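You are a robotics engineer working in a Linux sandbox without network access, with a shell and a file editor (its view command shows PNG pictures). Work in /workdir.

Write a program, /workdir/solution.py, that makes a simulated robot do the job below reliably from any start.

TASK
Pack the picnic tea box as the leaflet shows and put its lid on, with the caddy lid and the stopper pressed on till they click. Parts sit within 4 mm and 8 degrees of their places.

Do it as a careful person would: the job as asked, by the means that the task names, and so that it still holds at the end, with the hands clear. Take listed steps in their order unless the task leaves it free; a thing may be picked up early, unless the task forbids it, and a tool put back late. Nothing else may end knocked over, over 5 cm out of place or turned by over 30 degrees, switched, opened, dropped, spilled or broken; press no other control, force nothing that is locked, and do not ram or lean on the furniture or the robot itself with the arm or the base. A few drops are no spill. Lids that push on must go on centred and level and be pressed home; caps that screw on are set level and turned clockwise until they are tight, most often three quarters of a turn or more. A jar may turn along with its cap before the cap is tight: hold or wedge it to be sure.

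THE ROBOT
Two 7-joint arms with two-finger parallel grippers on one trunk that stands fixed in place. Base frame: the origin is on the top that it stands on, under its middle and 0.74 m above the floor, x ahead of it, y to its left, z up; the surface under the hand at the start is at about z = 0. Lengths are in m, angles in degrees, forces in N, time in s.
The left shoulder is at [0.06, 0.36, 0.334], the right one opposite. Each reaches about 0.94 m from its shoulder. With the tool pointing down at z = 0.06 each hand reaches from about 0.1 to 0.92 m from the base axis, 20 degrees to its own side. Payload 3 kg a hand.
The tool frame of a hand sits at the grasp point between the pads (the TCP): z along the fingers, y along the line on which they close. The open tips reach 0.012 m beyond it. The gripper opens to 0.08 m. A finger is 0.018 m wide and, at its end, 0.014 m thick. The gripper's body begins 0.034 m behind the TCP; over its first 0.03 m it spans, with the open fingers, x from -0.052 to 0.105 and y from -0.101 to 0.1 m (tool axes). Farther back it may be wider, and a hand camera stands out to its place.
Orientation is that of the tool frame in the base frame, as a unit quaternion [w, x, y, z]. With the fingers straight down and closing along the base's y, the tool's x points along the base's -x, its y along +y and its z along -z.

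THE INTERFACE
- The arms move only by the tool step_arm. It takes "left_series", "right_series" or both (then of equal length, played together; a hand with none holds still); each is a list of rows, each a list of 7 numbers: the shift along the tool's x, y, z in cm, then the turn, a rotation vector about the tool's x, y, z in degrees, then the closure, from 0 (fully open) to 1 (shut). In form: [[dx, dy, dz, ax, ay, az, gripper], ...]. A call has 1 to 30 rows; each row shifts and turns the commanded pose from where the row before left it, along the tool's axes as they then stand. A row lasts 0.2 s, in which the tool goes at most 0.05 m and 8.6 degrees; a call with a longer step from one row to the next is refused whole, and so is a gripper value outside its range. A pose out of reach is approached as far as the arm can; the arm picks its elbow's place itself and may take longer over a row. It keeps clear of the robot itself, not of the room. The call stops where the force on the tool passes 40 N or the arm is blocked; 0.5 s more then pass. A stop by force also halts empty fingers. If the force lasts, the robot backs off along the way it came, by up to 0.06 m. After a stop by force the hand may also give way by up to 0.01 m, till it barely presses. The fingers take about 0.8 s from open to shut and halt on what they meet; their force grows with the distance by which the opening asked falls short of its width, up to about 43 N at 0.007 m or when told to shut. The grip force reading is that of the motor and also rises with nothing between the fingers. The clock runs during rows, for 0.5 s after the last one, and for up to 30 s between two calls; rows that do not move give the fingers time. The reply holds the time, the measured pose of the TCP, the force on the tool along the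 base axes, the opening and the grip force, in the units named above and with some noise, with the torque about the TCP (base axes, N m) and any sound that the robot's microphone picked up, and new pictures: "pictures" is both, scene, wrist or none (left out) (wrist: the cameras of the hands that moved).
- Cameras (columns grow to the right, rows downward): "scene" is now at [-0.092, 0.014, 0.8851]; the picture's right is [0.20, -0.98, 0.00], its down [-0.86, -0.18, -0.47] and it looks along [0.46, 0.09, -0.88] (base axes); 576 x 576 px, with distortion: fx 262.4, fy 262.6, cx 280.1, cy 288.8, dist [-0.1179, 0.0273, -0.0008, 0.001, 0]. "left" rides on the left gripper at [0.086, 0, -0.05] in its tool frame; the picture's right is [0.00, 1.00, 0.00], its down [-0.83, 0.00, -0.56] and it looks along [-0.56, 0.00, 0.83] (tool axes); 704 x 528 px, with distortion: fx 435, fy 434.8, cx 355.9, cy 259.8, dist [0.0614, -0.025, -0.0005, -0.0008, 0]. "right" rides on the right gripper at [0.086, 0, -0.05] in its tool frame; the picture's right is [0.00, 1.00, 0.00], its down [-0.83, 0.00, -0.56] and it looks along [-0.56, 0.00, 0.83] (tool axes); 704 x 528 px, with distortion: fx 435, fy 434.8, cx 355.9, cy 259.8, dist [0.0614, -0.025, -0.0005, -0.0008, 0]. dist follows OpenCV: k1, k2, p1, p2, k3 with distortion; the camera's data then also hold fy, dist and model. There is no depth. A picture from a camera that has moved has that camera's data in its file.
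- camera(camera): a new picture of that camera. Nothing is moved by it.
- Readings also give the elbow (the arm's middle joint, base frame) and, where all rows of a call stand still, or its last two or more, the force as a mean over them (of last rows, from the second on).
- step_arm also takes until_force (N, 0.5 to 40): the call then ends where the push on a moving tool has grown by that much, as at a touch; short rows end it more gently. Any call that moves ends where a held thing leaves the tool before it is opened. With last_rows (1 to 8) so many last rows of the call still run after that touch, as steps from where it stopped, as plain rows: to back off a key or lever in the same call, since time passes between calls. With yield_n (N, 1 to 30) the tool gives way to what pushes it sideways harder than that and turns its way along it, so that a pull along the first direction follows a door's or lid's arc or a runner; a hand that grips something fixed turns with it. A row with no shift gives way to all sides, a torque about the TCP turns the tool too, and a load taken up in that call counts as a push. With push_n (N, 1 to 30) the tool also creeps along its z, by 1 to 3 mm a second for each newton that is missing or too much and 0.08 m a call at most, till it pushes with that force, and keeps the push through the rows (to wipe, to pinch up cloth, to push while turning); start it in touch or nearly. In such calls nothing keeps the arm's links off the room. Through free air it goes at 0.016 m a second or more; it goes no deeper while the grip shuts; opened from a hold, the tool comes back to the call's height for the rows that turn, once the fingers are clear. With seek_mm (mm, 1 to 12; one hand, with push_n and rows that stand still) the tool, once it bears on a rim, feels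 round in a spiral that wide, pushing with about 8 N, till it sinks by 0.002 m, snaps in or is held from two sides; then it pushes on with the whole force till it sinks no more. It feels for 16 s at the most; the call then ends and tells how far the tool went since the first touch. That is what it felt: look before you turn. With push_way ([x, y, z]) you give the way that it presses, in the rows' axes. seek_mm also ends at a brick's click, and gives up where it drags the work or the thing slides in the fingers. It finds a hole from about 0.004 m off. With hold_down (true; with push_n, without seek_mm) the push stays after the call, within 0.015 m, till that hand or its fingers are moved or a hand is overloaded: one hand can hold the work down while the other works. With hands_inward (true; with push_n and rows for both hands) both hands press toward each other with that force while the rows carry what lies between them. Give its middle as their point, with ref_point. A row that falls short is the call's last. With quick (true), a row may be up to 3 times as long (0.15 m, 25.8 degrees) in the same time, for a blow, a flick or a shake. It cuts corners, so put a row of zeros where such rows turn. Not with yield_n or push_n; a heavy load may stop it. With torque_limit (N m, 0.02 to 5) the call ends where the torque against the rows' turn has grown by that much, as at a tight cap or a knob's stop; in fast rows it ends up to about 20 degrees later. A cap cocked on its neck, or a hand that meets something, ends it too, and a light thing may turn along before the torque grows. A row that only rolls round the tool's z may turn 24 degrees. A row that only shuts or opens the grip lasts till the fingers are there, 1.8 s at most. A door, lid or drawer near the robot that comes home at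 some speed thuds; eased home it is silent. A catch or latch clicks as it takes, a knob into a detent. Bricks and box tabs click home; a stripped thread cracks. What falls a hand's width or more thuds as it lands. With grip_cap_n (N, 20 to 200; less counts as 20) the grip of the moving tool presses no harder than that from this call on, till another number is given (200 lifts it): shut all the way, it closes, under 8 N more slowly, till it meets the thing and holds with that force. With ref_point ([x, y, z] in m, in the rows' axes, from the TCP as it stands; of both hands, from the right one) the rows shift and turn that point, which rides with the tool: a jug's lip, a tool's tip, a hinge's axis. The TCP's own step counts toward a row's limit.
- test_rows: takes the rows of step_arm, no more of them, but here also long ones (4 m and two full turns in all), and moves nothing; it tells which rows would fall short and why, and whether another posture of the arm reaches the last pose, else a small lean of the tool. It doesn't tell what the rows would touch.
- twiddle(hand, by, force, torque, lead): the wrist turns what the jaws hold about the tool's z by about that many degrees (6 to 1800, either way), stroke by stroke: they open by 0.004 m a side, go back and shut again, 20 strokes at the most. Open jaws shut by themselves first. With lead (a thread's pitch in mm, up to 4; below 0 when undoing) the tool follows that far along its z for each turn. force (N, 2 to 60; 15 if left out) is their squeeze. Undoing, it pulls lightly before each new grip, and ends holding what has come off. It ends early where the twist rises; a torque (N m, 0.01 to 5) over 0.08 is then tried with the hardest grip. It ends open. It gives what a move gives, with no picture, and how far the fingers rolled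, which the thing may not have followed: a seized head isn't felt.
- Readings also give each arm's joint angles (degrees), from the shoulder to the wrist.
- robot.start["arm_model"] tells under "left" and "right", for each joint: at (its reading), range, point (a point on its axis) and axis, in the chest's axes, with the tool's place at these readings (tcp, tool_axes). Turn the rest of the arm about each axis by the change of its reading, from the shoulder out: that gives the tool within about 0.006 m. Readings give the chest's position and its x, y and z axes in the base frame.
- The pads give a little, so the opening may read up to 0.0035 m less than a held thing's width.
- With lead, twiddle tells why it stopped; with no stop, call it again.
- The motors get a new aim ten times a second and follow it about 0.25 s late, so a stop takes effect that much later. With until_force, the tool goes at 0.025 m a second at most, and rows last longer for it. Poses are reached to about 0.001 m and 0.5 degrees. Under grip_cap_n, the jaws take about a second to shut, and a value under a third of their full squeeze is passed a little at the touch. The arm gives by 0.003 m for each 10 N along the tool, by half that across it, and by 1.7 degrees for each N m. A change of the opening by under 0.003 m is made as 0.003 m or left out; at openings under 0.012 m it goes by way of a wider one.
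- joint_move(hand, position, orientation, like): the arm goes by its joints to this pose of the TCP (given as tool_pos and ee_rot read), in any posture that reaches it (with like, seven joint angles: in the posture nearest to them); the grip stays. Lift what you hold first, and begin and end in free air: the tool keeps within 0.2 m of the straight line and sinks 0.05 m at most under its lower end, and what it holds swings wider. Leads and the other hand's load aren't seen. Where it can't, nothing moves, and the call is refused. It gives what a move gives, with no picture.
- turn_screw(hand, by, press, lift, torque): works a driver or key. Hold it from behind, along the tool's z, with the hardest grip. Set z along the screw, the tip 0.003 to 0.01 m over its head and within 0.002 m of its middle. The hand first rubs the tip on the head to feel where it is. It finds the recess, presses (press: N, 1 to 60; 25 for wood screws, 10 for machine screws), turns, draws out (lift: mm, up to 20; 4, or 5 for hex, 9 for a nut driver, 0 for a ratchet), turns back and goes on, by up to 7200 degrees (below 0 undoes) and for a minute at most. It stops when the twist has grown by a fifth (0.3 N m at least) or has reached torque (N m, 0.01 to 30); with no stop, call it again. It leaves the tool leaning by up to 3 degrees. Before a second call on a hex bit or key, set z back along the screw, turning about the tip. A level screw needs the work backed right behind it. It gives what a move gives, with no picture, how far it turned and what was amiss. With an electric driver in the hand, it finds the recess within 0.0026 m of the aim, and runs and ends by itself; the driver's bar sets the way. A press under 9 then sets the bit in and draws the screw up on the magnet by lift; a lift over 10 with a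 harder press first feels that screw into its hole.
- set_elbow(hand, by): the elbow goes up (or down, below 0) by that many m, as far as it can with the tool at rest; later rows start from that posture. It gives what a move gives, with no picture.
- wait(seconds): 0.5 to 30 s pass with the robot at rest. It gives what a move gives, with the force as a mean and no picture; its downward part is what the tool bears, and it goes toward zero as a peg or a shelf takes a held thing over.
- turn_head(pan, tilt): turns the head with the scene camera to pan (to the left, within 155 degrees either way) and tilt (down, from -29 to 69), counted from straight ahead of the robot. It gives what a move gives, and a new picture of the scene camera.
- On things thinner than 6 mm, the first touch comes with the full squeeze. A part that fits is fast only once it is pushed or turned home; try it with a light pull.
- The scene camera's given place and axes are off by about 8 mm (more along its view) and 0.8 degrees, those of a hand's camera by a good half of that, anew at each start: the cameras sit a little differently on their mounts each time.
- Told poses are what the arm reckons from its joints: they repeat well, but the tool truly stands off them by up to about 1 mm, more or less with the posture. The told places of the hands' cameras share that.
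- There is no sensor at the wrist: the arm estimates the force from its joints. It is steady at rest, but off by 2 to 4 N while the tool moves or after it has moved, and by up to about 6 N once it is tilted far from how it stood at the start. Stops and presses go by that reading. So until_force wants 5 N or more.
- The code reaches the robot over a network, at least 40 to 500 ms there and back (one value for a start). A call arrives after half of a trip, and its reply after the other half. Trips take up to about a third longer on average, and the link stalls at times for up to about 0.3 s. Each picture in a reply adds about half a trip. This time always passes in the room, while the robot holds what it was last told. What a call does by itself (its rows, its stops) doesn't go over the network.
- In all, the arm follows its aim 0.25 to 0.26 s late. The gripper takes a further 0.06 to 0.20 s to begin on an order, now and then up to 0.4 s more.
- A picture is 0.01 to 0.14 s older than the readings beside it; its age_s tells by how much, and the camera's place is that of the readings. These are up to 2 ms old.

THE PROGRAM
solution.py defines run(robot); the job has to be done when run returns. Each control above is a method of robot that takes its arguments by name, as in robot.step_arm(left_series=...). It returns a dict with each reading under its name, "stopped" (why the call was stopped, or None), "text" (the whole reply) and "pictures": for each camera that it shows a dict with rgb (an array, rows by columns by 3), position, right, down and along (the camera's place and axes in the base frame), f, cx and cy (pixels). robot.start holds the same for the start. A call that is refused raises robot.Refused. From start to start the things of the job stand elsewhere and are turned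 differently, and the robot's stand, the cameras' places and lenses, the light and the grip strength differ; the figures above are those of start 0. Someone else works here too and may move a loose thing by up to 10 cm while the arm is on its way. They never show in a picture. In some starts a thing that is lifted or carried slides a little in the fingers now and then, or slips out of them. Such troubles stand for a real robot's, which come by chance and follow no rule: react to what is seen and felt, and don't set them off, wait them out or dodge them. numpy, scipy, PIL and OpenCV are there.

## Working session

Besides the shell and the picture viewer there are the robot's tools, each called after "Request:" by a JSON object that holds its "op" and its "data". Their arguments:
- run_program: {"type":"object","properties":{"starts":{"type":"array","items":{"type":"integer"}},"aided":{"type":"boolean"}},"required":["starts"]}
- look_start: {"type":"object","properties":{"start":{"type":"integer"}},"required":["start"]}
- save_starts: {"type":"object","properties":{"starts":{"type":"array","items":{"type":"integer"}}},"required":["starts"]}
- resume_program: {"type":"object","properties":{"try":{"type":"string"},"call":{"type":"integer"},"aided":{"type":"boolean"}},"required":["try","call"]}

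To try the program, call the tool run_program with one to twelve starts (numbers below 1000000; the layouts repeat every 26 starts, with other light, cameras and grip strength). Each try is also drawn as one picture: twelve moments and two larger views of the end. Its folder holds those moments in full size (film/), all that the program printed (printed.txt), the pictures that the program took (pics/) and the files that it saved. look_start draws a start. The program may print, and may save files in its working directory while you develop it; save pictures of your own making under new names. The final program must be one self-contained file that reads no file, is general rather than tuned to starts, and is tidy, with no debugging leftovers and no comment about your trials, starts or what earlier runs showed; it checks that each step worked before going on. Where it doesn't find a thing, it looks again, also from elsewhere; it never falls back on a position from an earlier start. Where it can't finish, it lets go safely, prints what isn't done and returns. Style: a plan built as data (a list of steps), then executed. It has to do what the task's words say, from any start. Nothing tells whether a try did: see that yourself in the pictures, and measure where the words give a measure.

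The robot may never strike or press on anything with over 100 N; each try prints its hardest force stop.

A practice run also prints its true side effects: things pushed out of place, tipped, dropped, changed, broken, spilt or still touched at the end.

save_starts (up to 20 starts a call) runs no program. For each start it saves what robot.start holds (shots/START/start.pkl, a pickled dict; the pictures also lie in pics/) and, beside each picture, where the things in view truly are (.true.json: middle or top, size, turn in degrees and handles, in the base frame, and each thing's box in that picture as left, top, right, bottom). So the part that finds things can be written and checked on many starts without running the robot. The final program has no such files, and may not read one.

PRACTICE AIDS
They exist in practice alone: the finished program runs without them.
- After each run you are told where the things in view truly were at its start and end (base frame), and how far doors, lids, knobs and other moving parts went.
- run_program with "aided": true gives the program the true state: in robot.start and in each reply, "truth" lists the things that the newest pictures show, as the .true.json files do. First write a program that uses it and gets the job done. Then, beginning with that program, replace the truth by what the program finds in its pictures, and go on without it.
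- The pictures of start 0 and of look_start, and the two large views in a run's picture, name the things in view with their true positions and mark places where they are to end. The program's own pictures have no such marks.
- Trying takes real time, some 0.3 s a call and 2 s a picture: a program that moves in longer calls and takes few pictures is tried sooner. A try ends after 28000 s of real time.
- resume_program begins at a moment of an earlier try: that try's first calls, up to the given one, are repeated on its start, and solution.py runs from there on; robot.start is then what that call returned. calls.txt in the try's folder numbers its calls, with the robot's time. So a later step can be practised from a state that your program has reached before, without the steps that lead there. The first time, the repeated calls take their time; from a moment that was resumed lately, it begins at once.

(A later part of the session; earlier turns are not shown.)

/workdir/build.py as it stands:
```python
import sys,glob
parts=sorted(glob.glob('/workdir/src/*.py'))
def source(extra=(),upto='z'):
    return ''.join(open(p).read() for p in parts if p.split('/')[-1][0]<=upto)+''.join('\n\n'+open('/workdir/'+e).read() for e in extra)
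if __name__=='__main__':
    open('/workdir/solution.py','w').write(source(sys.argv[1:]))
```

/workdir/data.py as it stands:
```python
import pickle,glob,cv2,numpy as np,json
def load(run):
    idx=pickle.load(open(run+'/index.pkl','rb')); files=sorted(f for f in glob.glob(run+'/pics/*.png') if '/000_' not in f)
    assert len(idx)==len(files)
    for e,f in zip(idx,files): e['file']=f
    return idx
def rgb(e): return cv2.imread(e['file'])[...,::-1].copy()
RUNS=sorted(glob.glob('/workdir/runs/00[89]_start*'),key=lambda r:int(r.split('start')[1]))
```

```bash
cd /workdir; cat src/f_arm.py src/g_bench.py
```

```text
# ---------------------------------------------------------------- moving the arms

FULL_OPENING = 0.08
TIPS = 0.0115
HOVER = 0.2
ELBOWS = np.radians([0, 35, -35, 70, -70])


@dataclass
class Approach:
    """A way for an arm to get to one of some tool poses: straight down from a posture that hovers over it."""
    arm: "Arm"
    score: float
    choice: int
    hover: np.ndarray


def best_of(options):
    return max(filter(None, options), key=attrgetter("score"), default=None)


class Arm:
    """One arm with its gripper, its camera and what it holds."""

    def __init__(self, robot, name, scene):
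        self.robot, self.name, self.scene = robot, name, scene
        self.chain = Chain(robot.start["arm_model"][name], robot.start["chest position"])
        self.parked = np.radians([-125 * self.chain.side, -10, 0, -120, 0, 110, 0])
        self.other = None
        self.mount = np.eye(4)
        self.load, self.hold, self.grasp, self.origin = None, None, None, None
        self.heard_click = False
        self.asked = FULL_OPENING
        self.failed_postures = []
        self.read(robot.start)

    def read(self, reply):
        self.pose = shift(*reply[f"{self.name}_tool_pos"])
        self.pose[:3, :3] = Rotation.from_quat(np.roll(reply[f"{self.name}_ee_rot"], -1)).as_matrix()
        self.joints = self.chain.joints(np.array(reply[f"{self.name}_joint angles"]))
        self.opening = reply[f"{self.name}_grip_width"]

    def call(self, control, **arguments):
        try:
            reply = control(**arguments)
        except self.robot.Refused as refusal:
            raise Setback(f"the {self.name} arm refused a move: {refusal}") from refusal
        self.read(reply)
        self.heard_click |= bool(re.search("heard:.*(snap|click)", reply["text"]))
        if self.load:
            self.load.move(self.pose @ self.hold)
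            if self.opening < 0.8 * MM:
                load, self.load = self.load, None
                raise Lost(load, f"the {load} slipped out of the fingers")
        return reply

    def picture(self):
        self.call(self.robot.wait, seconds=0.5)
        return Picture(self.robot.camera(camera=self.name)["pictures"][self.name], self)

    # -- straight moves

    def play(self, poses, **options):
        """Takes the tool through a stack of poses, one for each row."""
        ways = inverse(np.array([self.pose, *poses[:-1]])) @ poses
        closure = np.full(len(poses), np.clip(1 - self.asked / FULL_OPENING, 0, 1))
        rows = np.column_stack([100 * ways[:, :3, 3], np.degrees(rotation_vector(ways)), closure])
        return self.call(self.robot.step_arm, **{f"{self.name}_series": rows.tolist()}, **options)

    def feel(self, pose, step, **options):
        """Goes straight toward a pose, at most `step` in a row, and tells whether it was stopped."""
        for _ in range(12):
            way = inverse(self.pose) @ pose
            offsets = np.r_[way[:3, 3], rotation_vector(way)]
            count = int(np.ceil(max(np.linalg.norm(offsets[:3]) / step, np.linalg.norm(offsets[3:]) / 0.09, 1)))
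            poses = np.array([self.pose @ twist(offsets * (k + 1) / count) for k in range(min(count, 30))])
            stopped = bool(self.play(poses, **options)["stopped"])
            if stopped or count <= 30:
                break
        return stopped

    def glide(self, pose, step=0.02, **options):
        """Goes straight to a pose, through free air."""
        for _ in range(2):
            stopped = self.feel(pose, step, **options)
            if np.linalg.norm((self.pose - pose)[:3, 3]) < 3 * MM:
                return
            if stopped:
                break
        raise Setback(f"the {self.name} hand fell short")

    def bear_down(self, goal, force, step):
        """Goes down toward a pose till it pushes with a force, and takes the push off again."""
        if not self.feel(goal, step, until_force=force):
            self.feel(shift(z=self.pose[2, 3] - goal[2, 3]) @ self.pose, 0.005)

    def jiggle(self, radius):
        """Circles out and in again with a light push, so that the load finds its opening."""
        phase = np.pi * np.arange(1, 31) / 30
        circles = radius * np.sin(phase) * np.exp(8j * phase)
        sinking = shift(circles.real, circles.imag, -np.minimum(2 * phase, 1.2 + 0.5 * phase) * MM)
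        turning = about(self.load.centre, turn("z", radius / MM / 4 * np.sin(5 * phase)))
        self.play(sinking @ turning @ self.pose, until_force=16)

    def rise(self, height=HOVER):
        self.glide(shift(z=max(height - self.pose[2, 3], 0)) @ self.pose)

    def grip(self, opening):
        self.asked = opening
        self.play(self.pose[None])

    # -- clearance

    def obstacles(self, ignore=None):
        return [thing for thing in self.scene if thing.known and thing not in (self.load, ignore)]

    def body_balls(self, joints):
        hand = placed_balls(self.chain.tool(joints), hand_balls(FULL_OPENING))
        return np.concatenate([self.chain.balls(joints), hand], -2)

    def hand_room(self, poses, opening, ignore=None):
        """The gaps that the palm and the fingers leave to the things, at each of a stack of tool poses."""
        things, palm = self.obstacles(ignore), placed_balls(poses, PALM_BALLS)
        return np.array([np.minimum(gap_to(things, palm), (palm[..., 2] - palm[..., 3]).min(-1)),
                         gap_to(things, placed_balls(poses, finger_balls(opening)))])

    def link_room(self, joints, balls):
        """The gap that the links leave to the things, and the hand and the wrist to their own arm."""
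        links, hand = self.chain.balls(joints), placed_balls(self.chain.tool(joints), balls)
        far_end = np.concatenate([links[:, WRIST], hand], 1)
        return np.min([gap_to(self.obstacles(), links[:, 9:]), links[:, 9:, 2].min(1) - 0.06,
                       gap_between(far_end, links[:, UPPER_ARM]), gap_between(hand, links[:, FOREARM]) + 0.02], axis=0)

    def approach(self, poses, opening=FULL_OPENING, bias=0.0, ignore=None, least=MM):
        """The roomiest way to one of a stack of tool poses, or None."""
        room = self.hand_room(poses, opening, ignore)
        worth = bias + np.sqrt(np.clip(room / 0.02, 0, 1)).sum(0) * 1.5
        lifts, balls = np.maximum(HOVER - poses[:, 2, 3], 0), hand_balls(opening)
        tall = [thing for thing in self.obstacles(ignore) if thing.high[2] > HOVER / 2]
        overhead = gap_to(tall, placed_balls(shift(z=lifts) @ poses, balls))
        choices, best = np.flatnonzero((room.min(0) > least) & (overhead > 0.005)), None
        for elbow in ELBOWS:
            if not len(choices) or best and best.score > worth[choices].max() + 2.6 - 0.4 * abs(elbow):
                break
            hovers, fits = self.chain.reach(shift(z=lifts[choices]) @ poses[choices], np.full(len(choices), elbow))
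            fits &= self.chain.slack(hovers) > 4
            for posture in self.failed_postures:
                fits &= np.abs(hovers - posture).max(1) > 0.3
            chosen, hovers = choices[fits], hovers[fits]
            if not len(chosen):
                continue
            halfway, _ = self.chain.follow(shift(z=lifts[chosen] / 2) @ poses[chosen], hovers)
            lows, fits = self.chain.follow(poses[chosen], halfway)
            slack = np.minimum(self.chain.slack(hovers), self.chain.slack(lows))
            bodies = np.concatenate([self.body_balls(hovers), self.body_balls(lows)], 1)
            apart = gap_between(bodies, self.other.body_balls(self.other.parked))
            links = np.minimum(self.link_room(hovers, balls), self.link_room(lows, balls))
            scores = worth[chosen] + np.minimum([slack / 20, links / 0.04, apart / 0.13], 1).sum(0) - 0.4 * abs(elbow)
            scores -= 0.03 * np.abs(hovers - self.joints).max(1) + 0.3 * hovers[:, 4] ** 2
            scores[~fits | (slack < 4) | (links < 0.01) | (apart < 0.06) | (lows[:, 3] > -0.62)] = -np.inf
            k = scores.argmax()
            if np.isfinite(scores[k]):
                best = best_of([best, Approach(self, scores[k], chosen[k], hovers[k])])
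        return best

    # -- moves by the joints

    def is_clear(self, start, goal):
        """Whether the straight way between two postures keeps clear, as far as its ends allow."""
        path = np.linspace(start, goal, 3 + int(np.abs(goal - start).max() / 0.04))
        balls = hand_balls(self.opening)
        if self.load:
            balls = np.vstack([balls, self.load.balls(self.hold)])
        tools = self.chain.tool(path)
        hand = placed_balls(tools, balls)
        whole = np.concatenate([self.chain.balls(path), hand], 1)
        rooms = [(gap_to(self.obstacles(), hand), 0.025), (self.link_room(path, balls), 0.025),
                 (gap_between(whole, self.other.body_balls(self.other.joints)), 0.07),
                 (hand[..., 2].min(1), 0.1), (tools[:, 2, 3] - tools[[0, -1], 2, 3].min() + 0.04, 0.0)]
        return all(room.min() > min(margin, 0.8 * room[0], 0.8 * room[-1]) - MM for room, margin in rooms)

    def route(self, goal):
        """Postures that lead to a goal: straight, by way of higher ones, or drawn in. None if none do."""
        ends = np.array([self.joints, goal])
        raised, _ = self.chain.follow(shift(z=0.12) @ self.chain.tool(ends), ends)
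        drawn_in = np.array([[end[0] + end[2] * np.cos(end[1]), -0.17, 0, -2.1, 0, 1.93, end[6]] for end in ends])
        detours = [[], raised[1:], raised[:1], raised, drawn_in[1:], drawn_in[:1], drawn_in,
                   [raised[0], *drawn_in], [*drawn_in, raised[1]], [raised[0], *drawn_in, raised[1]]]
        for detour in detours:
            stops = np.array([self.joints, *detour, goal])
            if (self.chain.slack(stops[1:]) > 2).all() and all(map(self.is_clear, stops, stops[1:])):
                return stops

    def travel(self, goal):
        """Goes to a posture if there is a clear way to it, and tells whether there was."""
        stops = self.route(goal)
        if stops is None:
            return False
        for start, end in zip(stops, stops[1:]):
            legs = int(np.ceil(np.abs(end - start)[:6].max() / 1.2 + 1e-6))
            for joints in np.linspace(start, end, legs + 1)[1:]:
                pose = self.chain.tool(joints)
                reply = self.call(self.robot.joint_move, hand=self.name, position=pose[:3, 3].tolist(),
                                  orientation=np.roll(Rotation.from_matrix(pose[:3, :3]).as_quat(), 1).tolist(),
                                  like=self.chain.readings(joints).tolist())
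                if reply["stopped"]:
                    raise Setback(f"the {self.name} arm was stopped on its way: {reply['stopped']}")
        return True

    def park(self):
        goal = np.r_[self.parked[:6], self.joints[6]]
        return np.abs(goal - self.joints).max() < 0.15 or self.travel(goal)

    def hover(self, approach):
        """Sends the other arm out of the way and goes to the start of an approach."""
        with self.trying(approach):
            there = self.other.park() and self.travel(approach.hover)
            if not (there or self.park() and self.other.park() and self.travel(approach.hover)):
                raise Setback(f"the {self.name} arm found no clear way")

    @contextmanager
    def trying(self, approach):
        """Has later plans avoid an approach that ends in a setback of its own making."""
        try:
            yield
        except Setback as setback:
            if not isinstance(setback, Lost):
                self.failed_postures.append(approach.hover)
            raise


# ---------------------------------------------------------------- keeping track of the things

SURVEYS = ([(0.36, -0.58), (0.36, -0.25), (0.36, 0.42), (0.36, 0.08)],
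           [(0.48, 0.45), (0.22, 0.12), (0.48, -0.05), (0.22, -0.15), (0.48, -0.5), (0.2, -0.62)])
SURE = 0.95
NEARBY = np.array([[-0.02], [0.02]])


def views(point, distances, yaws, tilts):
    """Tool poses at which the camera looks at a point, tilted from straight down."""
    distance, yaw, tilt = np.array(list(product(distances, yaws, tilts)), float).T
    eyes = shift(*point) @ turn("z", yaw) @ turn("y", 180 - tilt) @ shift(z=-distance) @ turn("z", 90)
    return eyes @ inverse(LENS)


class Bench:
    """The two arms and what they know of the things on the table."""

    def __init__(self, robot):
        self.things = catalogue()
        self.box = self.things["box"]
        scene = [*self.things.values(), *fixtures()]
        self.arms = left, right = Arm(robot, "left", scene), Arm(robot, "right", scene)
        left.other, right.other = right, left
        scene += [left.chain.foot, right.chain.foot]

    def look(self, arms, poses, bias=0.0):
        """A picture from one of some tool poses, in a list that is empty if none can be reached."""
        for _ in range(3):
            approach = best_of(arm.approach(poses, bias=bias) for arm in arms)
            if not approach:
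                break
            with suppress(Setback):
                approach.arm.hover(approach)
                return [approach.arm.picture()]
        return []

    def overview(self, spots):
        """Pictures from high over some spots of the table, each by the arm on that side."""
        yaws = np.arange(-90, 91, 30)
        return [picture for x, y in spots for picture in
                self.look([self.arms[int(y < 0)]], views((x, y, 0), [0.55], yaws, [0]), -np.abs(yaws) / 15)]

    def inspect(self, thing, arm=None, like=None):
        """A picture of a thing from close by; if it can be, by a given arm with its hand turned like a given pose."""
        poses = views(thing.centre, thing.size / 2 + np.array([0.17, 0.23]), range(0, 360, 20), (12, 28))
        bias = -10 * poses[:, 2, 3]
        if like is not None:
            bias -= angle_between(poses[:, :3, :2].swapaxes(1, 2), like[:3, :2].T).sum(1) / 60
        pictures = arm and self.look([arm], poses, bias) or self.look(self.arms, poses, bias)
        if not pictures:
            raise Setback(f"no hand can look at the {thing}")
        return pictures[0]

    def calibrate(self, arm, pictures):
        """Finds how a camera sits on its mount, from views of the box from three sides."""
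        box = self.box
        pictures = [picture for picture in pictures if picture.arm is arm]
        for side in (-90, 0, 100):
            poses = views(box.centre, (0.29, 0.36), side + np.arange(-40, 41, 20), (24, 12, 36))
            usual = views(box.centre, [0.29], [side], [24])
            pictures += self.look([arm], poses, -8 * np.linalg.norm((poses - usual)[:, :3, 3], axis=1))
        for slide in (56, 12, 4):
            share, _ = fit(pictures, box, spread(15, 15, 0, 0, 0, 3), slide, spread(8, 8, 10, 1, 1, 1))
            box.move(max(box.pose @ turn("z", BOTH_WAYS), key=lambda pose: support(pictures, box.at(pose))[0]))
        if share < 0.65:
            arm.mount = np.eye(4)
            raise Setback(f"the {arm.name} camera's pictures do not fit the box")

    def accept(self, thing, sureness, pose):
        thing.move(pose if sureness > SURE else thing.pose, known=sureness > SURE)
        return thing.known

    def survey(self):
        """Calibrates both cameras and finds all things."""
        box, leaflet, pictures = self.box, self.things["leaflet"], []
        for arm in self.arms:
            arm.rise(0.42)
        for spots in SURVEYS:
            pictures += self.overview(spots)
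            if all([self.accept(leaflet, *find_leaflet(pictures, leaflet)),
                    self.accept(box, *max((find([picture], box, [0]) for picture in pictures), key=itemgetter(0)))]):
                break
        else:
            raise Setback("the box and its leaflet were not both found")
        for arm in self.arms:
            self.calibrate(arm, pictures)
        self.accept(leaflet, *find_leaflet(pictures, leaflet))
        others = [thing for thing in self.things.values() if not thing.known]
        for thing in others:
            self.accept(thing, *find(pictures, thing, thing.tilts[:1]))
        self.search(others, SURVEYS[1:], pictures)

    def search(self, things, surveys, pictures=()):
        """Looks from one set of spots after another till the things are found, and tells whether they are.

        Each find has to stand a closer look.
        """
        pictures = list(pictures)
        for spots in surveys:
            missing = [thing for thing in things if not thing.known]
            pictures += self.overview(spots) if missing else []
            for thing in missing:
                if pictures and self.accept(thing, *find(pictures, thing, thing.tilts)):
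                    with suppress(Setback):
                        pictures.append(self.inspect(thing))
                        self.accept(thing, *find(pictures[-1:], thing, thing.tilts, thing.centre[:2] + NEARBY))
        return all(thing.known for thing in things)

    def refit(self, picture, thing, leeway=ON_TABLE):
        """Corrects a thing's pose by a picture. Tells whether it showed there; None if it is out of view."""
        twin = thing.at(thing.pose)
        if support([picture], twin)[1] < 12:
            return None
        share, _ = fit([picture], twin, leeway)
        shown = bool(share > 0.5 or share + likeness([picture], twin) > 0.8)
        if shown:
            thing.move(twin.pose)
        return shown
```

```bash
cd /workdir; cat src/h_grasp.py src/i_skills.py src/j_plan.py
```

```text
# ---------------------------------------------------------------- choosing grasps

@dataclass
class Grasp:
    """How the fingers take a part, in mm."""
    width: float            # of what lies between the pads
    opening: float          # on the way in and out
    tips: float             # their height over the part's lowest point
    along: float = 0.0      # the place along the part ...
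    aside: float = 0.0      # ... and across it
    cant: float = 0.0       # of the fingers, to lie along a wall that flares
    yaw: float = 0.0        # of the closing line, from straight across the part
    lying: bool = False     # whether it is meant for the part on its side
    cost: float = 0.0       # how much less it is liked than the plainest grasp


GRASPS = {
    "bowl": [Grasp(5, 20, 44.5, aside=46.8, cant=2)],
    "caddy": [Grasp(45.5, 56, 29), Grasp(45.5, 60, 12, along=24, lying=True)],
    "caddy lid": [Grasp(46, 57, 3)],
    "tube": [Grasp(4.5, 17, 44, aside=17.7), Grasp(40, 56, 9, along=36, lying=True)],
    "whisk": [Grasp(17, 29, 60), Grasp(17, 32, 1.5, along=60, lying=True)],
    "flask": [Grasp(21, 32, 44.5), Grasp(41, 56, 9, along=26, lying=True)],
    "stopper": [Grasp(17, 29, 13), Grasp(17, 29, 1.5, along=24, lying=True),
                *(Grasp(17, 46, 1.5, along=14.5, yaw=yaw, lying=True, cost=3) for yaw in range(20, 180, 20))],
    "tray": [Grasp(7, 23, 21, aside=66.5)],
    "scoop case": [Grasp(15, 29, 2, along, cost=abs(along) / 30) for along in (0, -35, 35)],
    "lid": [Grasp(13, 34, 17, along, cost=abs(along) / 15) for along in (0, -28, 28)]}
LEANS = (0, *(side * lean for lean in (10, 20, 24, 30, 38, 45, 52, 60) for side in (-1, 1)))


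@dataclass
class Move:
    """A way to get at a part: the approach, the tool's pose in the part's frame, and the grasp or the push."""
    score: float
    approach: Approach
    tool: np.ndarray
    grasp: Grasp = None
    end: np.ndarray = None
    push: np.ndarray = None


def leaning(lean):
    """The pose of a tool that leans about its closing line, with the tips' lowest edge at the origin's height."""
    return shift(z=TIPS * np.cos(np.radians(lean)) + 0.009 * abs(np.sin(np.radians(lean)))) @ turn("y", 180 + lean)


def grasp_frame(part, along, height):
    """A frame with x along a part and z up, at a place along it and at a height over its underside."""
    if part.upright:
        return part.pose @ shift(along, 0, height)
    x, y, _ = carry(part.pose, [along * UP])[0]
    return shift(x, y, part.heights(part.pose)[0] + height) @ turn("z", heading(part.pose[:3, 2]))


def holds(part):
    """All ways to grip a part as it lies, the cheapest first: cost, grasp and tool pose in the part's frame."""
    ways = []
    for grasp in GRASPS[part.name]:
        if grasp.lying != part.upright:
            under = grasp_frame(part, grasp.along * MM, grasp.tips * MM) @ shift(0, grasp.aside * MM) @ turn("x", -grasp.cant)
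            for lean, flip in product(LEANS, BOTH_WAYS if grasp.aside or grasp.along else (0,)):
                tool = under @ turn("z", grasp.yaw + flip) @ leaning(lean)
                if part.gap(placed_balls(tool, PALM_BALLS)) > 2 * MM:
                    ways.append((grasp.cost + abs(lean) / 15, grasp, inverse(part.pose) @ tool))
    return sorted(ways, key=itemgetter(0))


def plan_carry(arms, part, goals):
    """The best way to grip a part so that the same hand can put it down at one of a stack of poses, or None."""
    spins = part.spins if part.upright else np.eye(4)[None]
    moves, dearest = [], np.inf
    for (cost, grasp, tool), arm in product(holds(part), arms):
        if cost < dearest and abs((goals[0] @ tool)[2, 1]) < 0.2:
            taking = arm.approach(part.pose @ spins @ tool, grasp.opening * MM, ignore=part)
            putting = taking and arm.approach(goals @ tool, grasp.opening * MM, ignore=part)
            if putting:
                moves.append(Move(taking.score + putting.score - cost, taking, spins[taking.choice] @ tool, grasp,
                                  goals[putting.choice] @ tool))
                dearest = min(dearest, cost + 1.5)
    return best_of(moves)


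def openness(arms, places, ignore=None):
    """How freely a hand can work at each of some places on the table: the gap to what is in the way."""
    balls = np.array([[(x, y, 0.055, 0.1)] for x, y in places])
    from_arms = [np.linalg.norm(places - arm.chain.shoulder[:2], axis=1) - 0.28 for arm in arms]
    return np.min([gap_to(arms[0].obstacles(ignore), balls), *from_arms], axis=0)


def free_places(arms, part, tilt, near):
    """Poses for a part, resting at a tilt, at the most open places of the table near a point."""
    places = grid((0.26, -0.62), (0.56, 0.5), 0.03, 0.0).reshape(-1, 3)[:, :2]
    rest = part.rests([tilt])[0]
    clear = gap_to(arms[0].obstacles(), np.array([[(x, y, 0.02, part.size / 2)] for x, y in places])) > 0.01
    scores = np.minimum(openness(arms, places), 0.03) - 0.05 * np.linalg.norm(places - near[:2], axis=1) + clear
    return np.array([shift(*places[k]) @ turn("z", yaw) @ rest for k in np.argsort(-scores)[:3] for yaw in range(0, 360, 30)])


def plan_push(arms, part):
    """The best way to slide a part along the table to a more open place with shut fingers, or None."""
    middle = grasp_frame(part, 0.0 if part.upright else part.middle[2], 2 * MM)
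    bearings = range(0, 360, 30 if part.spins_freely else 90)
    moves = []
    for bearing, distance in product(bearings, (0.03, 0.06, 0.1, 0.15, 0.2)):
        frame = middle @ turn("z", bearing)
        way = np.linspace(0, distance, 9)[:, None] * frame[:3, 0]
        gain = np.diff(openness(arms, part.centre[:2] + way[[0, -1], :2], part))[0]
        swept = placed_balls(shift(*way[1:].T), part.balls(part.pose))
        if gain < 0.01 or gap_to(arms[0].obstacles(part), swept).min() < 0.003:
            continue
        behind = carry(inverse(frame) @ part.pose, part.points)[:, 0].min() - 0.02
        leans = np.repeat(LEANS, 4)
        poses = frame @ shift(behind) @ turn("z", 90 * np.arange(len(leans))) @ np.array([*map(leaning, leans)])
        for arm in arms:
            room = [arm.hand_room(shift(*stop) @ poses, 0.0, part).min(0) for stop in way]
            start = arm.approach(poses, 0.0, np.where(np.min(room, axis=0) > 3 * MM, -np.abs(leans) / 40, -np.inf))
            if start and arm.approach(shift(*way[-1]) @ poses[[start.choice]], 0.0, ignore=part):
                tool = inverse(part.pose) @ poses[start.choice]
                moves.append(Move(start.score + 50 * gain - 5 * distance, start, tool, push=way[-1] + 0.008 * frame[:3, 0]))
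    return best_of(moves)


# ---------------------------------------------------------------- handling the parts

@dataclass
class Step:
    """Puts a part on a seat of its holder (x, y, z; mm), into which it goes by `depth` (mm)."""
    part: str
    holder: str
    seat: tuple
    depth: float
    pressed: bool = False       # till it clicks
    covers: bool = False        # the part hides its holder from the hand's camera
    by_way_of: "Step" = None    # where it is stood up first if it lies on its side


ON_SEAT = spread(3, 3, 0, 0, 0, 1)
ASKEW = spread(5, 5, 2, 2, 2, 2)
TOUCH, PRESSES = 6, (14, 22, 30)
GIVE = 0.3 * MM  # of the arm, for each newton


class Packer(Bench):
    """Carries out the steps of a plan."""

    def __init__(self, robot, plan):
        super().__init__(robot)
        self.steps = {step.part: step for step in plan}
        self.stand = self.things["stand"]
        self.reseated = Counter()

    def seat(self, step):
        return self.things[step.holder].pose @ shift(*np.array(step.seat) * MM)

    # -- picking up

    def close_in(self, part, move, opening):
        """Looks at a part from high, makes sure from low that it is still there and brings the fingers down."""
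        arm, planned = move.approach.arm, part.centre
        mark = part.holder or part
        camera_low = (part.pose @ move.tool)[2, 0] < -0.25
        for first_look in (True, False):
            picture = self.inspect(mark, arm, part.pose @ move.tool) if camera_low else None
            arm.hover(move.approach)
            arm.grip(opening)
            if not self.refit(picture or arm.picture(), mark) or np.linalg.norm(part.centre - planned) > 0.012:
                raise Lost(part, f"the {part} is not where it was")
            goal = part.pose @ move.tool
            arm.glide(shift(z=part.heights(part.pose)[1] + 0.03 - goal[2, 3]) @ goal)
            if not first_look or self.is_still_there(arm.picture(), mark):
                break
            arm.rise()
        arm.glide(goal, 0.005, until_force=8)

    @staticmethod
    def is_still_there(picture, thing):
        twin = thing.at(thing.pose)
        share, amount = fit([picture], twin, ON_TABLE)
        return amount < 12 or share > 0.3 and np.linalg.norm(twin.centre - thing.centre) < 3 * MM

    def take(self, part, move):
        arm = move.approach.arm
        with arm.trying(move.approach):
            self.close_in(part, move, move.grasp.opening * MM)
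        miss = (inverse(arm.pose) @ part.pose @ move.tool)[:3, 3] * [1, 0, 1]  # The fingers centre it along y.
        arm.grip(0.0)
        if not -4.5 < arm.opening / MM - move.grasp.width < 3 + 12 * bool(move.grasp.yaw):
            raise Lost(part, f"the fingers missed the {part}")
        part.ride(None)
        arm.load, arm.hold, arm.grasp, arm.origin = part, shift(*miss) @ inverse(move.tool), move.grasp, part.pose
        arm.glide(shift(z=0.012) @ arm.pose, 0.004)
        arm.rise()

    def push(self, part, move):
        arm = move.approach.arm
        with arm.trying(move.approach):
            self.close_in(part, move, 0.0)
            arm.glide(shift(*move.push) @ arm.pose, 0.005, until_force=10)
        part.move(shift(*move.push - 0.008 * unit(move.push)) @ part.pose)
        arm.glide(shift(*-0.005 * unit(move.push)) @ arm.pose)
        arm.rise()

    # -- putting down

    def check_holder(self, picture, holder):
        """Corrects where a holder is: one that stands in the box is seen together with it."""
        inside = holder.holder and not self.steps[holder.name].covers
        outer = self.box if inside else holder
        if self.refit(picture, outer) is False:
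            raise Lost(outer, f"the {outer} is not where it was")
        if inside and holder.name != "bowl":
            self.refit(picture, holder, ON_SEAT)

    def bring(self, arm, goals):
        """Carries the load over one of a stack of poses and tells which."""
        approach = arm.approach(goals @ inverse(arm.hold), arm.grasp.opening * MM, least=-2 * MM)
        if not approach:
            raise Setback(f"the {arm.load} cannot be put down as it is held")
        arm.hover(approach)
        return approach.choice

    def lower(self, arm, pose, depth):
        """Lowers the load straight toward a pose, the last of the way slowly, till it bears."""
        goal = pose @ inverse(arm.hold)
        arm.glide(shift(z=arm.pose[2, 3] - goal[2, 3]) @ goal)
        if not arm.feel(shift(z=depth + 0.015) @ goal, 0.005, until_force=8):
            arm.bear_down(shift(z=-0.005) @ goal, TOUCH, 1.5 * MM)

    def let_go(self, arm, pose):
        """Opens the fingers and leaves the load to settle at a pose."""
        arm.load.move(pose)
        arm.load = None
        arm.grip(arm.grasp.opening * MM)
        arm.glide(shift(z=0.02) @ arm.pose, 0.005)
        arm.rise()

    def set_down(self, arm, goals):
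        """Puts the load down at one of a stack of poses."""
        goal = goals[self.bring(arm, goals)]
        self.lower(arm, goal, 0.0)
        self.let_go(arm, goal)

    def insert(self, arm, step, seat):
        """Lowers the load into its seat, jiggles it if it stands too high, and tells whether it is in."""
        def height():
            return (arm.load.pose[2, 3] - seat[2, 3]) / MM

        self.lower(arm, seat, step.depth * MM)
        for radius in (2.5 * MM, 4 * MM):
            if 2 + 2 * step.pressed < height() < step.depth + 10:
                arm.jiggle(radius)
                arm.bear_down(shift(z=-(height() + 5) * MM) @ arm.pose, TOUCH, 1.5 * MM)
        if not step.pressed:
            return height() < 15
        if height() < step.depth - 2:
            for force in PRESSES:
                if not arm.heard_click:
                    arm.bear_down(shift(z=-3 * MM - force * GIVE) @ arm.pose, force, MM)
        return arm.heard_click

    def put(self, arm, step):
        """Brings the load over its seat, lines it up by eye, puts it in and lets go."""
        part, holder = arm.load, self.things[step.holder]
        spin = part.spins[self.bring(arm, self.seat(step) @ part.spins)]
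        arm.heard_click = False
        for _ in range(1 if step.covers else 3):
            if not step.covers:
                self.check_holder(arm.picture(), holder)
            if self.insert(arm, step, self.seat(step) @ spin):
                break
            arm.rise()
        else:
            raise Setback(f"the {part} does not go into its place")
        if step.pressed:  # The holder now moves with the part, and is slid to the middle of its own seat.
            slide = shift(*(self.seat(self.steps[holder.name]) - holder.pose)[:2, 3])
            arm.feel(slide @ arm.pose, MM, until_force=8)
            holder.move(slide @ holder.pose)
        if step.pressed or holder is self.stand:
            part.ride(holder)
        self.let_go(arm, self.seat(step) @ spin)
        if not part.holder:
            self.examine(step, arm)

    def examine(self, step, arm=None):
        """Looks at a part's seat and notes whether the part sits there, lies askew on it or is not there."""
        part, holder = self.things[step.part], self.things[step.holder]
        spin = min(part.spins, key=lambda spin: angle_between((self.seat(step) @ spin)[:3, 0], part.pose[:3, 0]))
        part.move(self.seat(step) @ spin)
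        picture = self.inspect(part, arm, arm and arm.pose)
        if not step.covers:
            self.check_holder(picture, holder)
        seat = self.seat(step) @ spin
        twin = part.at(seat)
        if fit([picture], twin, ASKEW, 30)[0] < 0.4:
            raise Lost(part, f"the {part} is not in its place")
        offsets = carry(twin.pose, part.points) - carry(seat, part.points)
        off = np.ptp(offsets[:, 2]) if step.covers else np.linalg.norm(offsets[:, :2], axis=1).max()
        if step.pressed or off > 3.5 * MM and self.reseated[part] < 2:
            self.reseated[part] += 1
            part.move(twin.pose)
            raise Setback(f"the {part} does not sit properly")
        part.move(seat)
        self.refit(picture, part, ON_SEAT)
        part.ride(holder)

    # -- whole steps

    def undone(self):
        return [step for step in self.steps.values() if self.things[step.part].holder is not self.things[step.holder]]

    def advance(self, step):
        """Does the next thing that a step calls for: puts the part in, or else makes that possible."""
        part = self.things[step.part]
        if step.by_way_of and not part.upright:
            step = step.by_way_of
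        seat, holder = self.seat(step), self.things[step.holder]
        in_the_way = step.covers and part.heights(part.pose)[0] > 0.03
        if not in_the_way and (move := plan_carry(self.arms, part, seat @ part.spins)):
            if step.covers:
                self.check_holder(self.inspect(holder, move.approach.arm, move.end), holder)
            self.take(part, move)
            return self.put(move.approach.arm, step)
        for tilt in part.tilts[:1] if part.upright else part.tilts:
            places = free_places(self.arms, part, tilt, seat[:3, 3])
            if move := plan_carry(self.arms, part, places):
                self.take(part, move)
                return self.set_down(move.approach.arm, places)
        if move := plan_push(self.arms, part):
            return self.push(part, move)
        for arm in self.arms:
            arm.failed_postures.clear()
        raise Lost(part, f"no hand can get at the {part}")

    def free_hands(self):
        """Gets both hands up and empty."""
        for arm in self.arms:
            if arm.pose[2, 3] < HOVER - 0.01:
                if not arm.load:
                    arm.grip(max(arm.asked, arm.opening + 0.012))
                arm.rise()
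            if arm.load:
                self.set_down(arm, arm.origin[None])

    def find_again(self, thing):
        """Seeks a lost thing on its seat if it was last near that, then where it last was, then all over the table."""
        step, spots = self.steps.get(thing.name), [] if thing.pose is None else [thing.centre[:2]]
        if step and spots and np.linalg.norm(self.seat(step)[:2, 3] - spots[0]) < 0.05:
            try:
                return self.examine(step)
            except Lost:
                thing.move(thing.pose, known=False)
        if not self.search([thing], [spots, *SURVEYS]):
            raise Setback(f"the {thing} is nowhere to be seen")

    def work(self):
        """Works on the first step that is not done, again and again, till all are or one has had its tries."""
        tries = Counter()
        while (steps := self.undone()) and tries[steps[0].part] < 12:
            step = steps[0]
            tries[step.part] += 1
            try:
                self.free_hands()
                for name in ("box", step.part, (step.by_way_of or step).holder):
                    if not self.things[name].known:
                        self.find_again(self.things[name])
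                if step in self.undone():
                    self.advance(step)
            except Setback as setback:
                self.note(setback)

    def note(self, setback):
        print(setback)
        if isinstance(setback, Lost):
            setback.thing.ride(None)
            setback.thing.move(setback.thing.pose, known=False)

    def stand_clear(self):
        """Lets go of anything still held, on whatever is below it if need be, and takes the arms away."""
        with suppress(Setback):
            self.free_hands()
        for arm in self.arms:
            with suppress(Setback):
                if arm.load:
                    arm.bear_down(shift(z=-arm.pose[2, 3]) @ arm.pose, TOUCH, 0.004)
                    self.let_go(arm, arm.load.pose)
                arm.park()


# ---------------------------------------------------------------- the plan

PLAN = [
    Step("bowl", "box", (*BOWL_SEAT, BOX_FLOOR), depth=7),
    Step("caddy", "bowl", (0, 0, 15.5), depth=8),
    Step("caddy lid", "caddy", (0, 0, 33.5), depth=9, pressed=True),
    Step("tube", "box", (*TUBE_SEAT, BOX_FLOOR), depth=7),
    Step("whisk", "tube", (0, 0, 4), depth=54),
    Step("flask", "box", (*FLASK_SEAT, BOX_FLOOR), depth=7),
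    Step("stopper", "flask", (0, 0, 45.5), depth=11, pressed=True,
         by_way_of=Step("stopper", "stand", (0, 0, 7), depth=11, covers=True)),
    Step("tray", "box", (0, 0, 86), depth=6, covers=True),
    Step("scoop case", "tray", (0, 0, 10), depth=10),
    Step("lid", "tray", (0, 0, 32), depth=6, covers=True),
]


def run(robot):
    packer = Packer(robot, PLAN)
    try:
        packer.survey()
        packer.work()
    except Setback as setback:
        print(setback)
    finally:
        packer.stand_clear()
    for step in packer.undone():
        print(f"not done: putting the {step.part} in its place")
```

```bash
cd /workdir; cat dev_log.py dev_truth.py lg t_plan.py; ls runs
```

```text
import traceback
np.set_printoptions(precision=1,suppress=True,linewidth=250)
LOG=open('log.txt','w'); REC=[]; STATE={'n':0,'t':0,'truth':{},'step':'survey'}
def L(*a): print(*a,file=LOG,flush=True)
def mvec(m): return np.r_[m[:3,3]*1000,np.degrees(Rotation.from_matrix(m[:3,:3]).as_rotvec())]
def terr(thing,pose=None):
    pose=thing.pose if pose is None else pose
    t=STATE['truth'].get(thing.name)
    if t is None or pose is None: return ''
    c=carry(pose,[thing.middle])[0]; tilt=angle_between(pose[:3,2],UP)
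    yaw='' if len(thing.spins)>4 else ' dyaw %.1f'%((heading(pose[:3,0])-t['yaw']+90)%180-90 if len(thing.spins)>1 else (heading(pose[:3,0])-t['yaw']+180)%360-180)
    return 'err %s tilt %.1f/%s%s'%((c-t['centre'])*1000,tilt,t['tilt'],yaw)+('' if t['n']==STATE['n'] else ' (old)')
class Spy2:
    def __init__(s,robot):
        s.r=robot; s.start=robot.start; s.Refused=robot.Refused; s.note(robot.start)
    def note(s,rep):
        for t in rep.get('truth') or []:
            if t['name'] in NAMES: STATE['truth'][NAMES[t['name']]]=dict(t,n=STATE['n'])
    def __getattr__(s,n):
        f=getattr(s.r,n)
        def g(**k):
            STATE['n']+=1
            try: rep=f(**k)
            except s.Refused as e:
                L(STATE['n'],n,'REFUSED',e); raise
            s.note(rep); STATE['t']=rep.get('time',STATE['t'])
            h=k.get('hand') or ('left' if 'left_series' in k else 'right' if 'right_series' in k else None)
            if h:
                o={a:b for a,b in k.items() if a in('until_force','push_n','seek_mm','yield_n')}
                extra=[l for l in rep['text'].split('\n') if l.strip() and 'joints allow' not in l and not l.startswith(('left_','right_','time','chest','head'))]
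                L(STATE['n'],'%.0fs'%STATE['t'],n[:4],h[0],len(k.get(h+'_series',[])),o or '','p',np.array(rep[h+'_tool_pos'])*1000,'F',np.array(rep[h+'_ft_force']),'w %.1f'%(rep[h+'_grip_width']*1000),'g %.0f'%rep[h+'_grasp_force'],'STOP '+rep['stopped'].replace('the force on the tool changed by as much as was asked; the commanded pose now lies on the row\'s line, as far along as the tool got','touch') if rep['stopped'] else '',' | '.join(e for e in extra if not e.startswith('stopped in'))[:400],{a:b for a,b in rep.items() if 'sound' in a} or '')
            return rep
        return g
def wrap(owner,name,before=None,after=None):
    f=owner[name] if isinstance(owner,dict) else getattr(owner,name)
    def g(*a,**k):
        c=before(*a,**k) if before else None; t=time.process_time(); r=f(*a,**k)
        if after: after(c,r,time.process_time()-t,*a,**k)
        return r
    if isinstance(owner,dict): owner[name]=g
    else: setattr(owner,name,g)
def snap(arm): return {t.name:t.pose for t in arm.scene if t.known}
def on_picture(c,p,dt,arm):
    p.n=STATE['n']
    REC.append(dict(n=p.n,hand=arm.name,tool=arm.pose,opening=arm.opening,mount=arm.mount,poses=snap(arm),load=arm.load and arm.load.name,step=STATE['step'],shot={a:b for a,b in p.shot.items() if a!='rgb'},truth=[t for t in STATE['truth'].values() if t['n']==p.n]))
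    L(p.n,'picture',arm.name[0])
wrap(Arm,'picture',after=on_picture)
def on_refit(old,r,dt,self,picture,thing,leeway=None):
    d=(carry(thing.pose,[thing.middle])[0]-carry(old,[thing.middle])[0])*1000
    L('   refit',thing,r,'%.2f/%.0f'%support([picture],thing),'mv',d[:2],terr(thing))
    REC[-1].setdefault('after',{})[thing.name]=thing.pose
wrap(Bench,'refit',lambda self,picture,thing,*a,**k:thing.pose,on_refit)
wrap(Bench,'accept',after=lambda c,r,dt,self,thing,sure,pose:L('   accept',thing,'%.2f'%sure,terr(thing,pose)))
wrap(Bench,'calibrate',after=lambda c,r,dt,self,arm,p:L('   mount',arm.name,mvec(arm.mount),terr(self.things['box'])))
def on_plan(c,m,dt,arms,part,*a): L('   plan',part,m and (m.approach.arm.name,'lean %.0f'%angle_between((part.pose@m.tool)[:3,2],-UP),'score %.1f'%m.score,m.grasp,m.push),'%.0fs'%dt)
wrap(globals(),'plan_carry',after=on_plan); wrap(globals(),'plan_push',after=on_plan)
def on_step(self,step): STATE['step']=step.part; L('=== STEP',step.part,STATE['n'],'%.0fs'%STATE['t'])
wrap(Packer,'advance',on_step)
def on_release(self,arm,pose): L('   release',arm.load,'z %.1f'%(arm.load.pose[2,3]*1000),'in box',mvec(inverse(self.things['box'].pose)@arm.load.pose)[:3])
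wrap(Packer,'let_go',on_release)
wrap(Packer,'note',lambda self,s:L('!!! SETBACK',repr(s)))
def on_feel(c,rep,dt,arm,pose,*a,**k):
    if not rep and np.abs((arm.pose-pose)[:3,3]).max()>0.002: L('      off',(arm.pose-pose)[:3,3]*1000,'%.1f'%np.linalg.norm(mvec(inverse(pose)@arm.pose)[3:]))
wrap(Arm,'feel',after=on_feel)
_fit=fit
def fit(pictures,thing,leeway,*a,**k):
    old=thing.pose; r=_fit(pictures,thing,leeway,*a,**k)
    if leeway is ASKEW:
        o=(carry(thing.pose,thing.points)-carry(old,thing.points))*1000
        L('   EXAMINE',thing,'%.2f/%.0f'%r,'xy %.1f dz %.1f'%(np.linalg.norm(o[:,:2],axis=1).max(),np.ptp(o[:,2])),'seat',terr(thing,old))
        REC[-1]['examine']=(thing.name,old); REC[-1].setdefault('after',{})[thing.name]=thing.pose
    return r
_still=Packer.is_still_there
def still(picture,thing):
    r=_still(picture,thing); L('   still',thing,r,'%.2f/%.0f'%support([picture],thing)); return r
Packer.is_still_there=staticmethod(still)
def H(self,arm,seat): return mvec(inverse(seat)@arm.load.pose)[:3]
wrap(Packer,'lower',after=lambda c,r,dt,self,arm,pose,depth:L('   LOWER',arm.load,H(self,arm,pose)))
wrap(Arm,'jiggle',lambda arm,r:arm.pose,lambda c,r,dt,arm,radius:L('   JIGGLE',(arm.pose-c)[:3,3]*1000))
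wrap(Packer,'insert',after=lambda c,r,dt,self,arm,step,seat:L('   INSERT',step.part,step.holder,r,H(self,arm,seat)))
_run=run
def run(robot):
    try: _run(Spy2(robot))
    except Exception: L(traceback.format_exc()); print(traceback.format_exc()[-100:])
    finally:
        T=STATE['truth']; B=T.get('box')
        L('END %.0fs cpu %.0f'%(STATE['t'],time.process_time())); pickle.dump(REC,open('rec.pkl','wb'))
import json,pickle,time
NAMES={'picnic tea box':'box','picnic tea bowl':'bowl','red tea caddy':'caddy','red caddy lid':'caddy lid','brown whisk tube':'tube','picnic whisk':'whisk','blue sweet flask':'flask','straw stopper':'stopper','inner tea tray':'tray','tea scoop case':'scoop case','tea box lid':'lid','tea box leaflet':'leaflet'}
def truth_pose(thing,t):
    c=t['centre']
    if thing.name=='leaflet': return shift(c[0],c[1],0)@turn('z',t['yaw'])@shift(0,-0.0965)
    if thing.name=='stopper' and t['tilt']>45: return shift(*c)@turn('z',t['yaw'])@turn('y',90)@shift(0,0,-0.0145)
    return shift(c[0],c[1],t['foot_top_z'][0])@turn('z',t['yaw'])
def take_truth(things,truth):
    for t in truth:
        if t['name'] in NAMES: things[NAMES[t['name']]].move(truth_pose(things[NAMES[t['name']]],t))
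class Spy:
    def __init__(s,robot):
        s.r=robot; s.start=robot.start; s.Refused=robot.Refused; s.last=robot.start; s.moves=[]
    def __getattr__(s,n):
        f=getattr(s.r,n)
        def g(**k):
            before={h:s.last[h+'_joint angles'] for h in ('left','right')}
            try: rep=f(**k)
            except s.Refused as e:
                s.moves.append((n,k,before,None)); raise
            if 'left_joint angles' in rep:
                if n=='joint_move': s.moves.append((n,k,before,rep[k['hand']+'_joint angles'],rep['time']-s.last['time']))
                s.last=rep
            return rep
        return g
#!/bin/bash
# lg RUN_START 'from' 'to'
f=$(printf "/workdir/runs/%03d_start%s/log.txt" ${1%_*} ${1#*_})
awk -v a="$2" -v b="$3" '$0~a{p=1} p&&b!=""&&$0~b{exit} p' $f | grep -v "^[0-9]* [0-9]*s join.* g [0-9]* *$" | sed -e 's/  */ /g' -e 's/\[ /[/g' -e "s/{'until_force': \([0-9]*\)}/uf\1/" -e 's/stopped in row \([0-9]*\) ([a-z]* hand)/r\1/' -e 's/Grasp(width=[0-9.]*, opening=[0-9.]*, //' -e 's/ step / /' -e 's/ refit//' | awk '/picture/{printf "%s pic",$1; next} {print}' | cut -c1-${4:-210}
import build,sys,time; G={}; exec(build.source(['dev_truth.py']),G); globals().update(G)
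from fake import Fake
from data import *
np.set_printoptions(precision=2,suppress=True,linewidth=220)
STANDS=pickle.load(open('tmp/stands.pkl','rb'))
def layout(i):
    r=Fake(i,G); p=Packer(r,PLAN); T=p.things; take_truth(T,r.start['truth'])
    if i<24:
        for e in load(RUNS[i])[:10][::-1]: take_truth(T,e['truth'])
        for n,pose in STANDS[i].items(): T[n].move(pose)
    else: T['stand'].move(shift(0.4,-0.6))
    return p,T
def simulate(p,T,steps):
    line=''
    for step in steps:
        part=T[step.part]; line+=' |'
        if part.pose is None: line+=' %s ?'%step.part[:5]; part.move(p.seat(step)); continue
        say=lambda m:'%s%.0f'%(m.approach.arm.name[0],angle_between((part.pose@m.tool)[:3,2],-UP))
        for k in range(5):
            m=plan_carry(p.arms,part,p.seat(step)@part.spins)
            if m: line+=' '+say(m); break
            for tilt in part.tilts[:1] if part.upright else part.tilts:
                goals=free_places(p.arms,part,tilt,p.seat(step)[:3,3]); m=plan_carry(p.arms,part,goals)
                if m: break
            if m:
                line+=' MOVE%d'%tilt+say(m); part.pose=m.end@inverse(m.tool); continue
            m=plan_push(p.arms,part)
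            if m: line+=' PUSH'+say(m)+str((m.push[:2]*100).round().astype(int)); part.pose=shift(*m.push*0.9)@part.pose; continue
            line+=' '+step.part.upper()+'!!!!'+str(part.centre[:2]); break
        else: line+=' LOOP!!!!'
        part.pose=p.seat(step)
    return line
STEPS=PLAN[:6]+[PLAN[6].by_way_of]+PLAN[6:]
if __name__=='__main__':
  for i in map(int,sys.argv[1:]):
    t=time.time(); print('%2d'%i,simulate(*layout(i),STEPS),round(time.time()-t),flush=True)
003_start0
004_start0
005_start0
006_start0
006_start1
006_start2
006_start3
007_start0
008_start0
008_start1
008_start10
008_start11
008_start2
008_start3
008_start4
008_start5
008_start6
008_start7
008_start8
008_start9
009_start12
009_start13
009_start14
009_start15
009_start16
009_start17
009_start18
009_start19
009_start20
009_start21
009_start22
009_start23
010_start0
010_start1
010_start3
010_start4
011_start0
011_start1
011_start3
011_start4
011_start5
011_start7
012_start0
012_start1
012_start3
012_start4
012_start5
012_start7
```

```bash
cd /workdir; cat fake.py | head -40; python build.py dev_truth.py dev_log.py && python -c "import solution" && rm -f log.txt
```

```text
import pickle,json,glob,numpy as np,sys,os
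from scipy.spatial.transform import Rotation
class Fake:
    class Refused(Exception): pass
    def __init__(s,i,G):
        s.start=pickle.load(open(f'/workdir/shots/{i}/start.pkl','rb')); s.G=G
        T={}
        for f in glob.glob(f'/workdir/shots/{i}/pics/*.true.json'):
            for t in json.load(open(f))['things']: T[t['name']]=t
        s.start['truth']=list(T.values()); s.st=dict(s.start); s.n=0
        s.ch={h:G['Chain'](s.start['arm_model'][h],s.start['chest position']) for h in ('left','right')}
    def set(s,h,q):
        T=s.ch[h].tool(q); s.st[h+'_joint angles']=s.ch[h].readings(q); s.st[h+'_tool_pos']=T[:3,3]; s.st[h+'_ee_rot']=np.roll(Rotation.from_matrix(T[:3,:3]).as_quat(),1)
        return dict(s.st)
    def joint_move(s,hand,position,orientation,like): s.n+=1; return s.set(hand,s.ch[hand].joints(np.array(like)))
    def wait(s,seconds): return dict(s.st)
    def camera(s,camera): return dict(s.st)
    def step_arm(s,**k): return dict(s.st)
if __name__=='__main__':
    os.chdir('/workdir/tmp'); G={}; exec(open('/workdir/solution.py').read(),G)
    for i in map(int,sys.argv[1:]):
        r=Fake(i,G); G['run'](r); print(i,r.n); print(open('log.txt').read())
```

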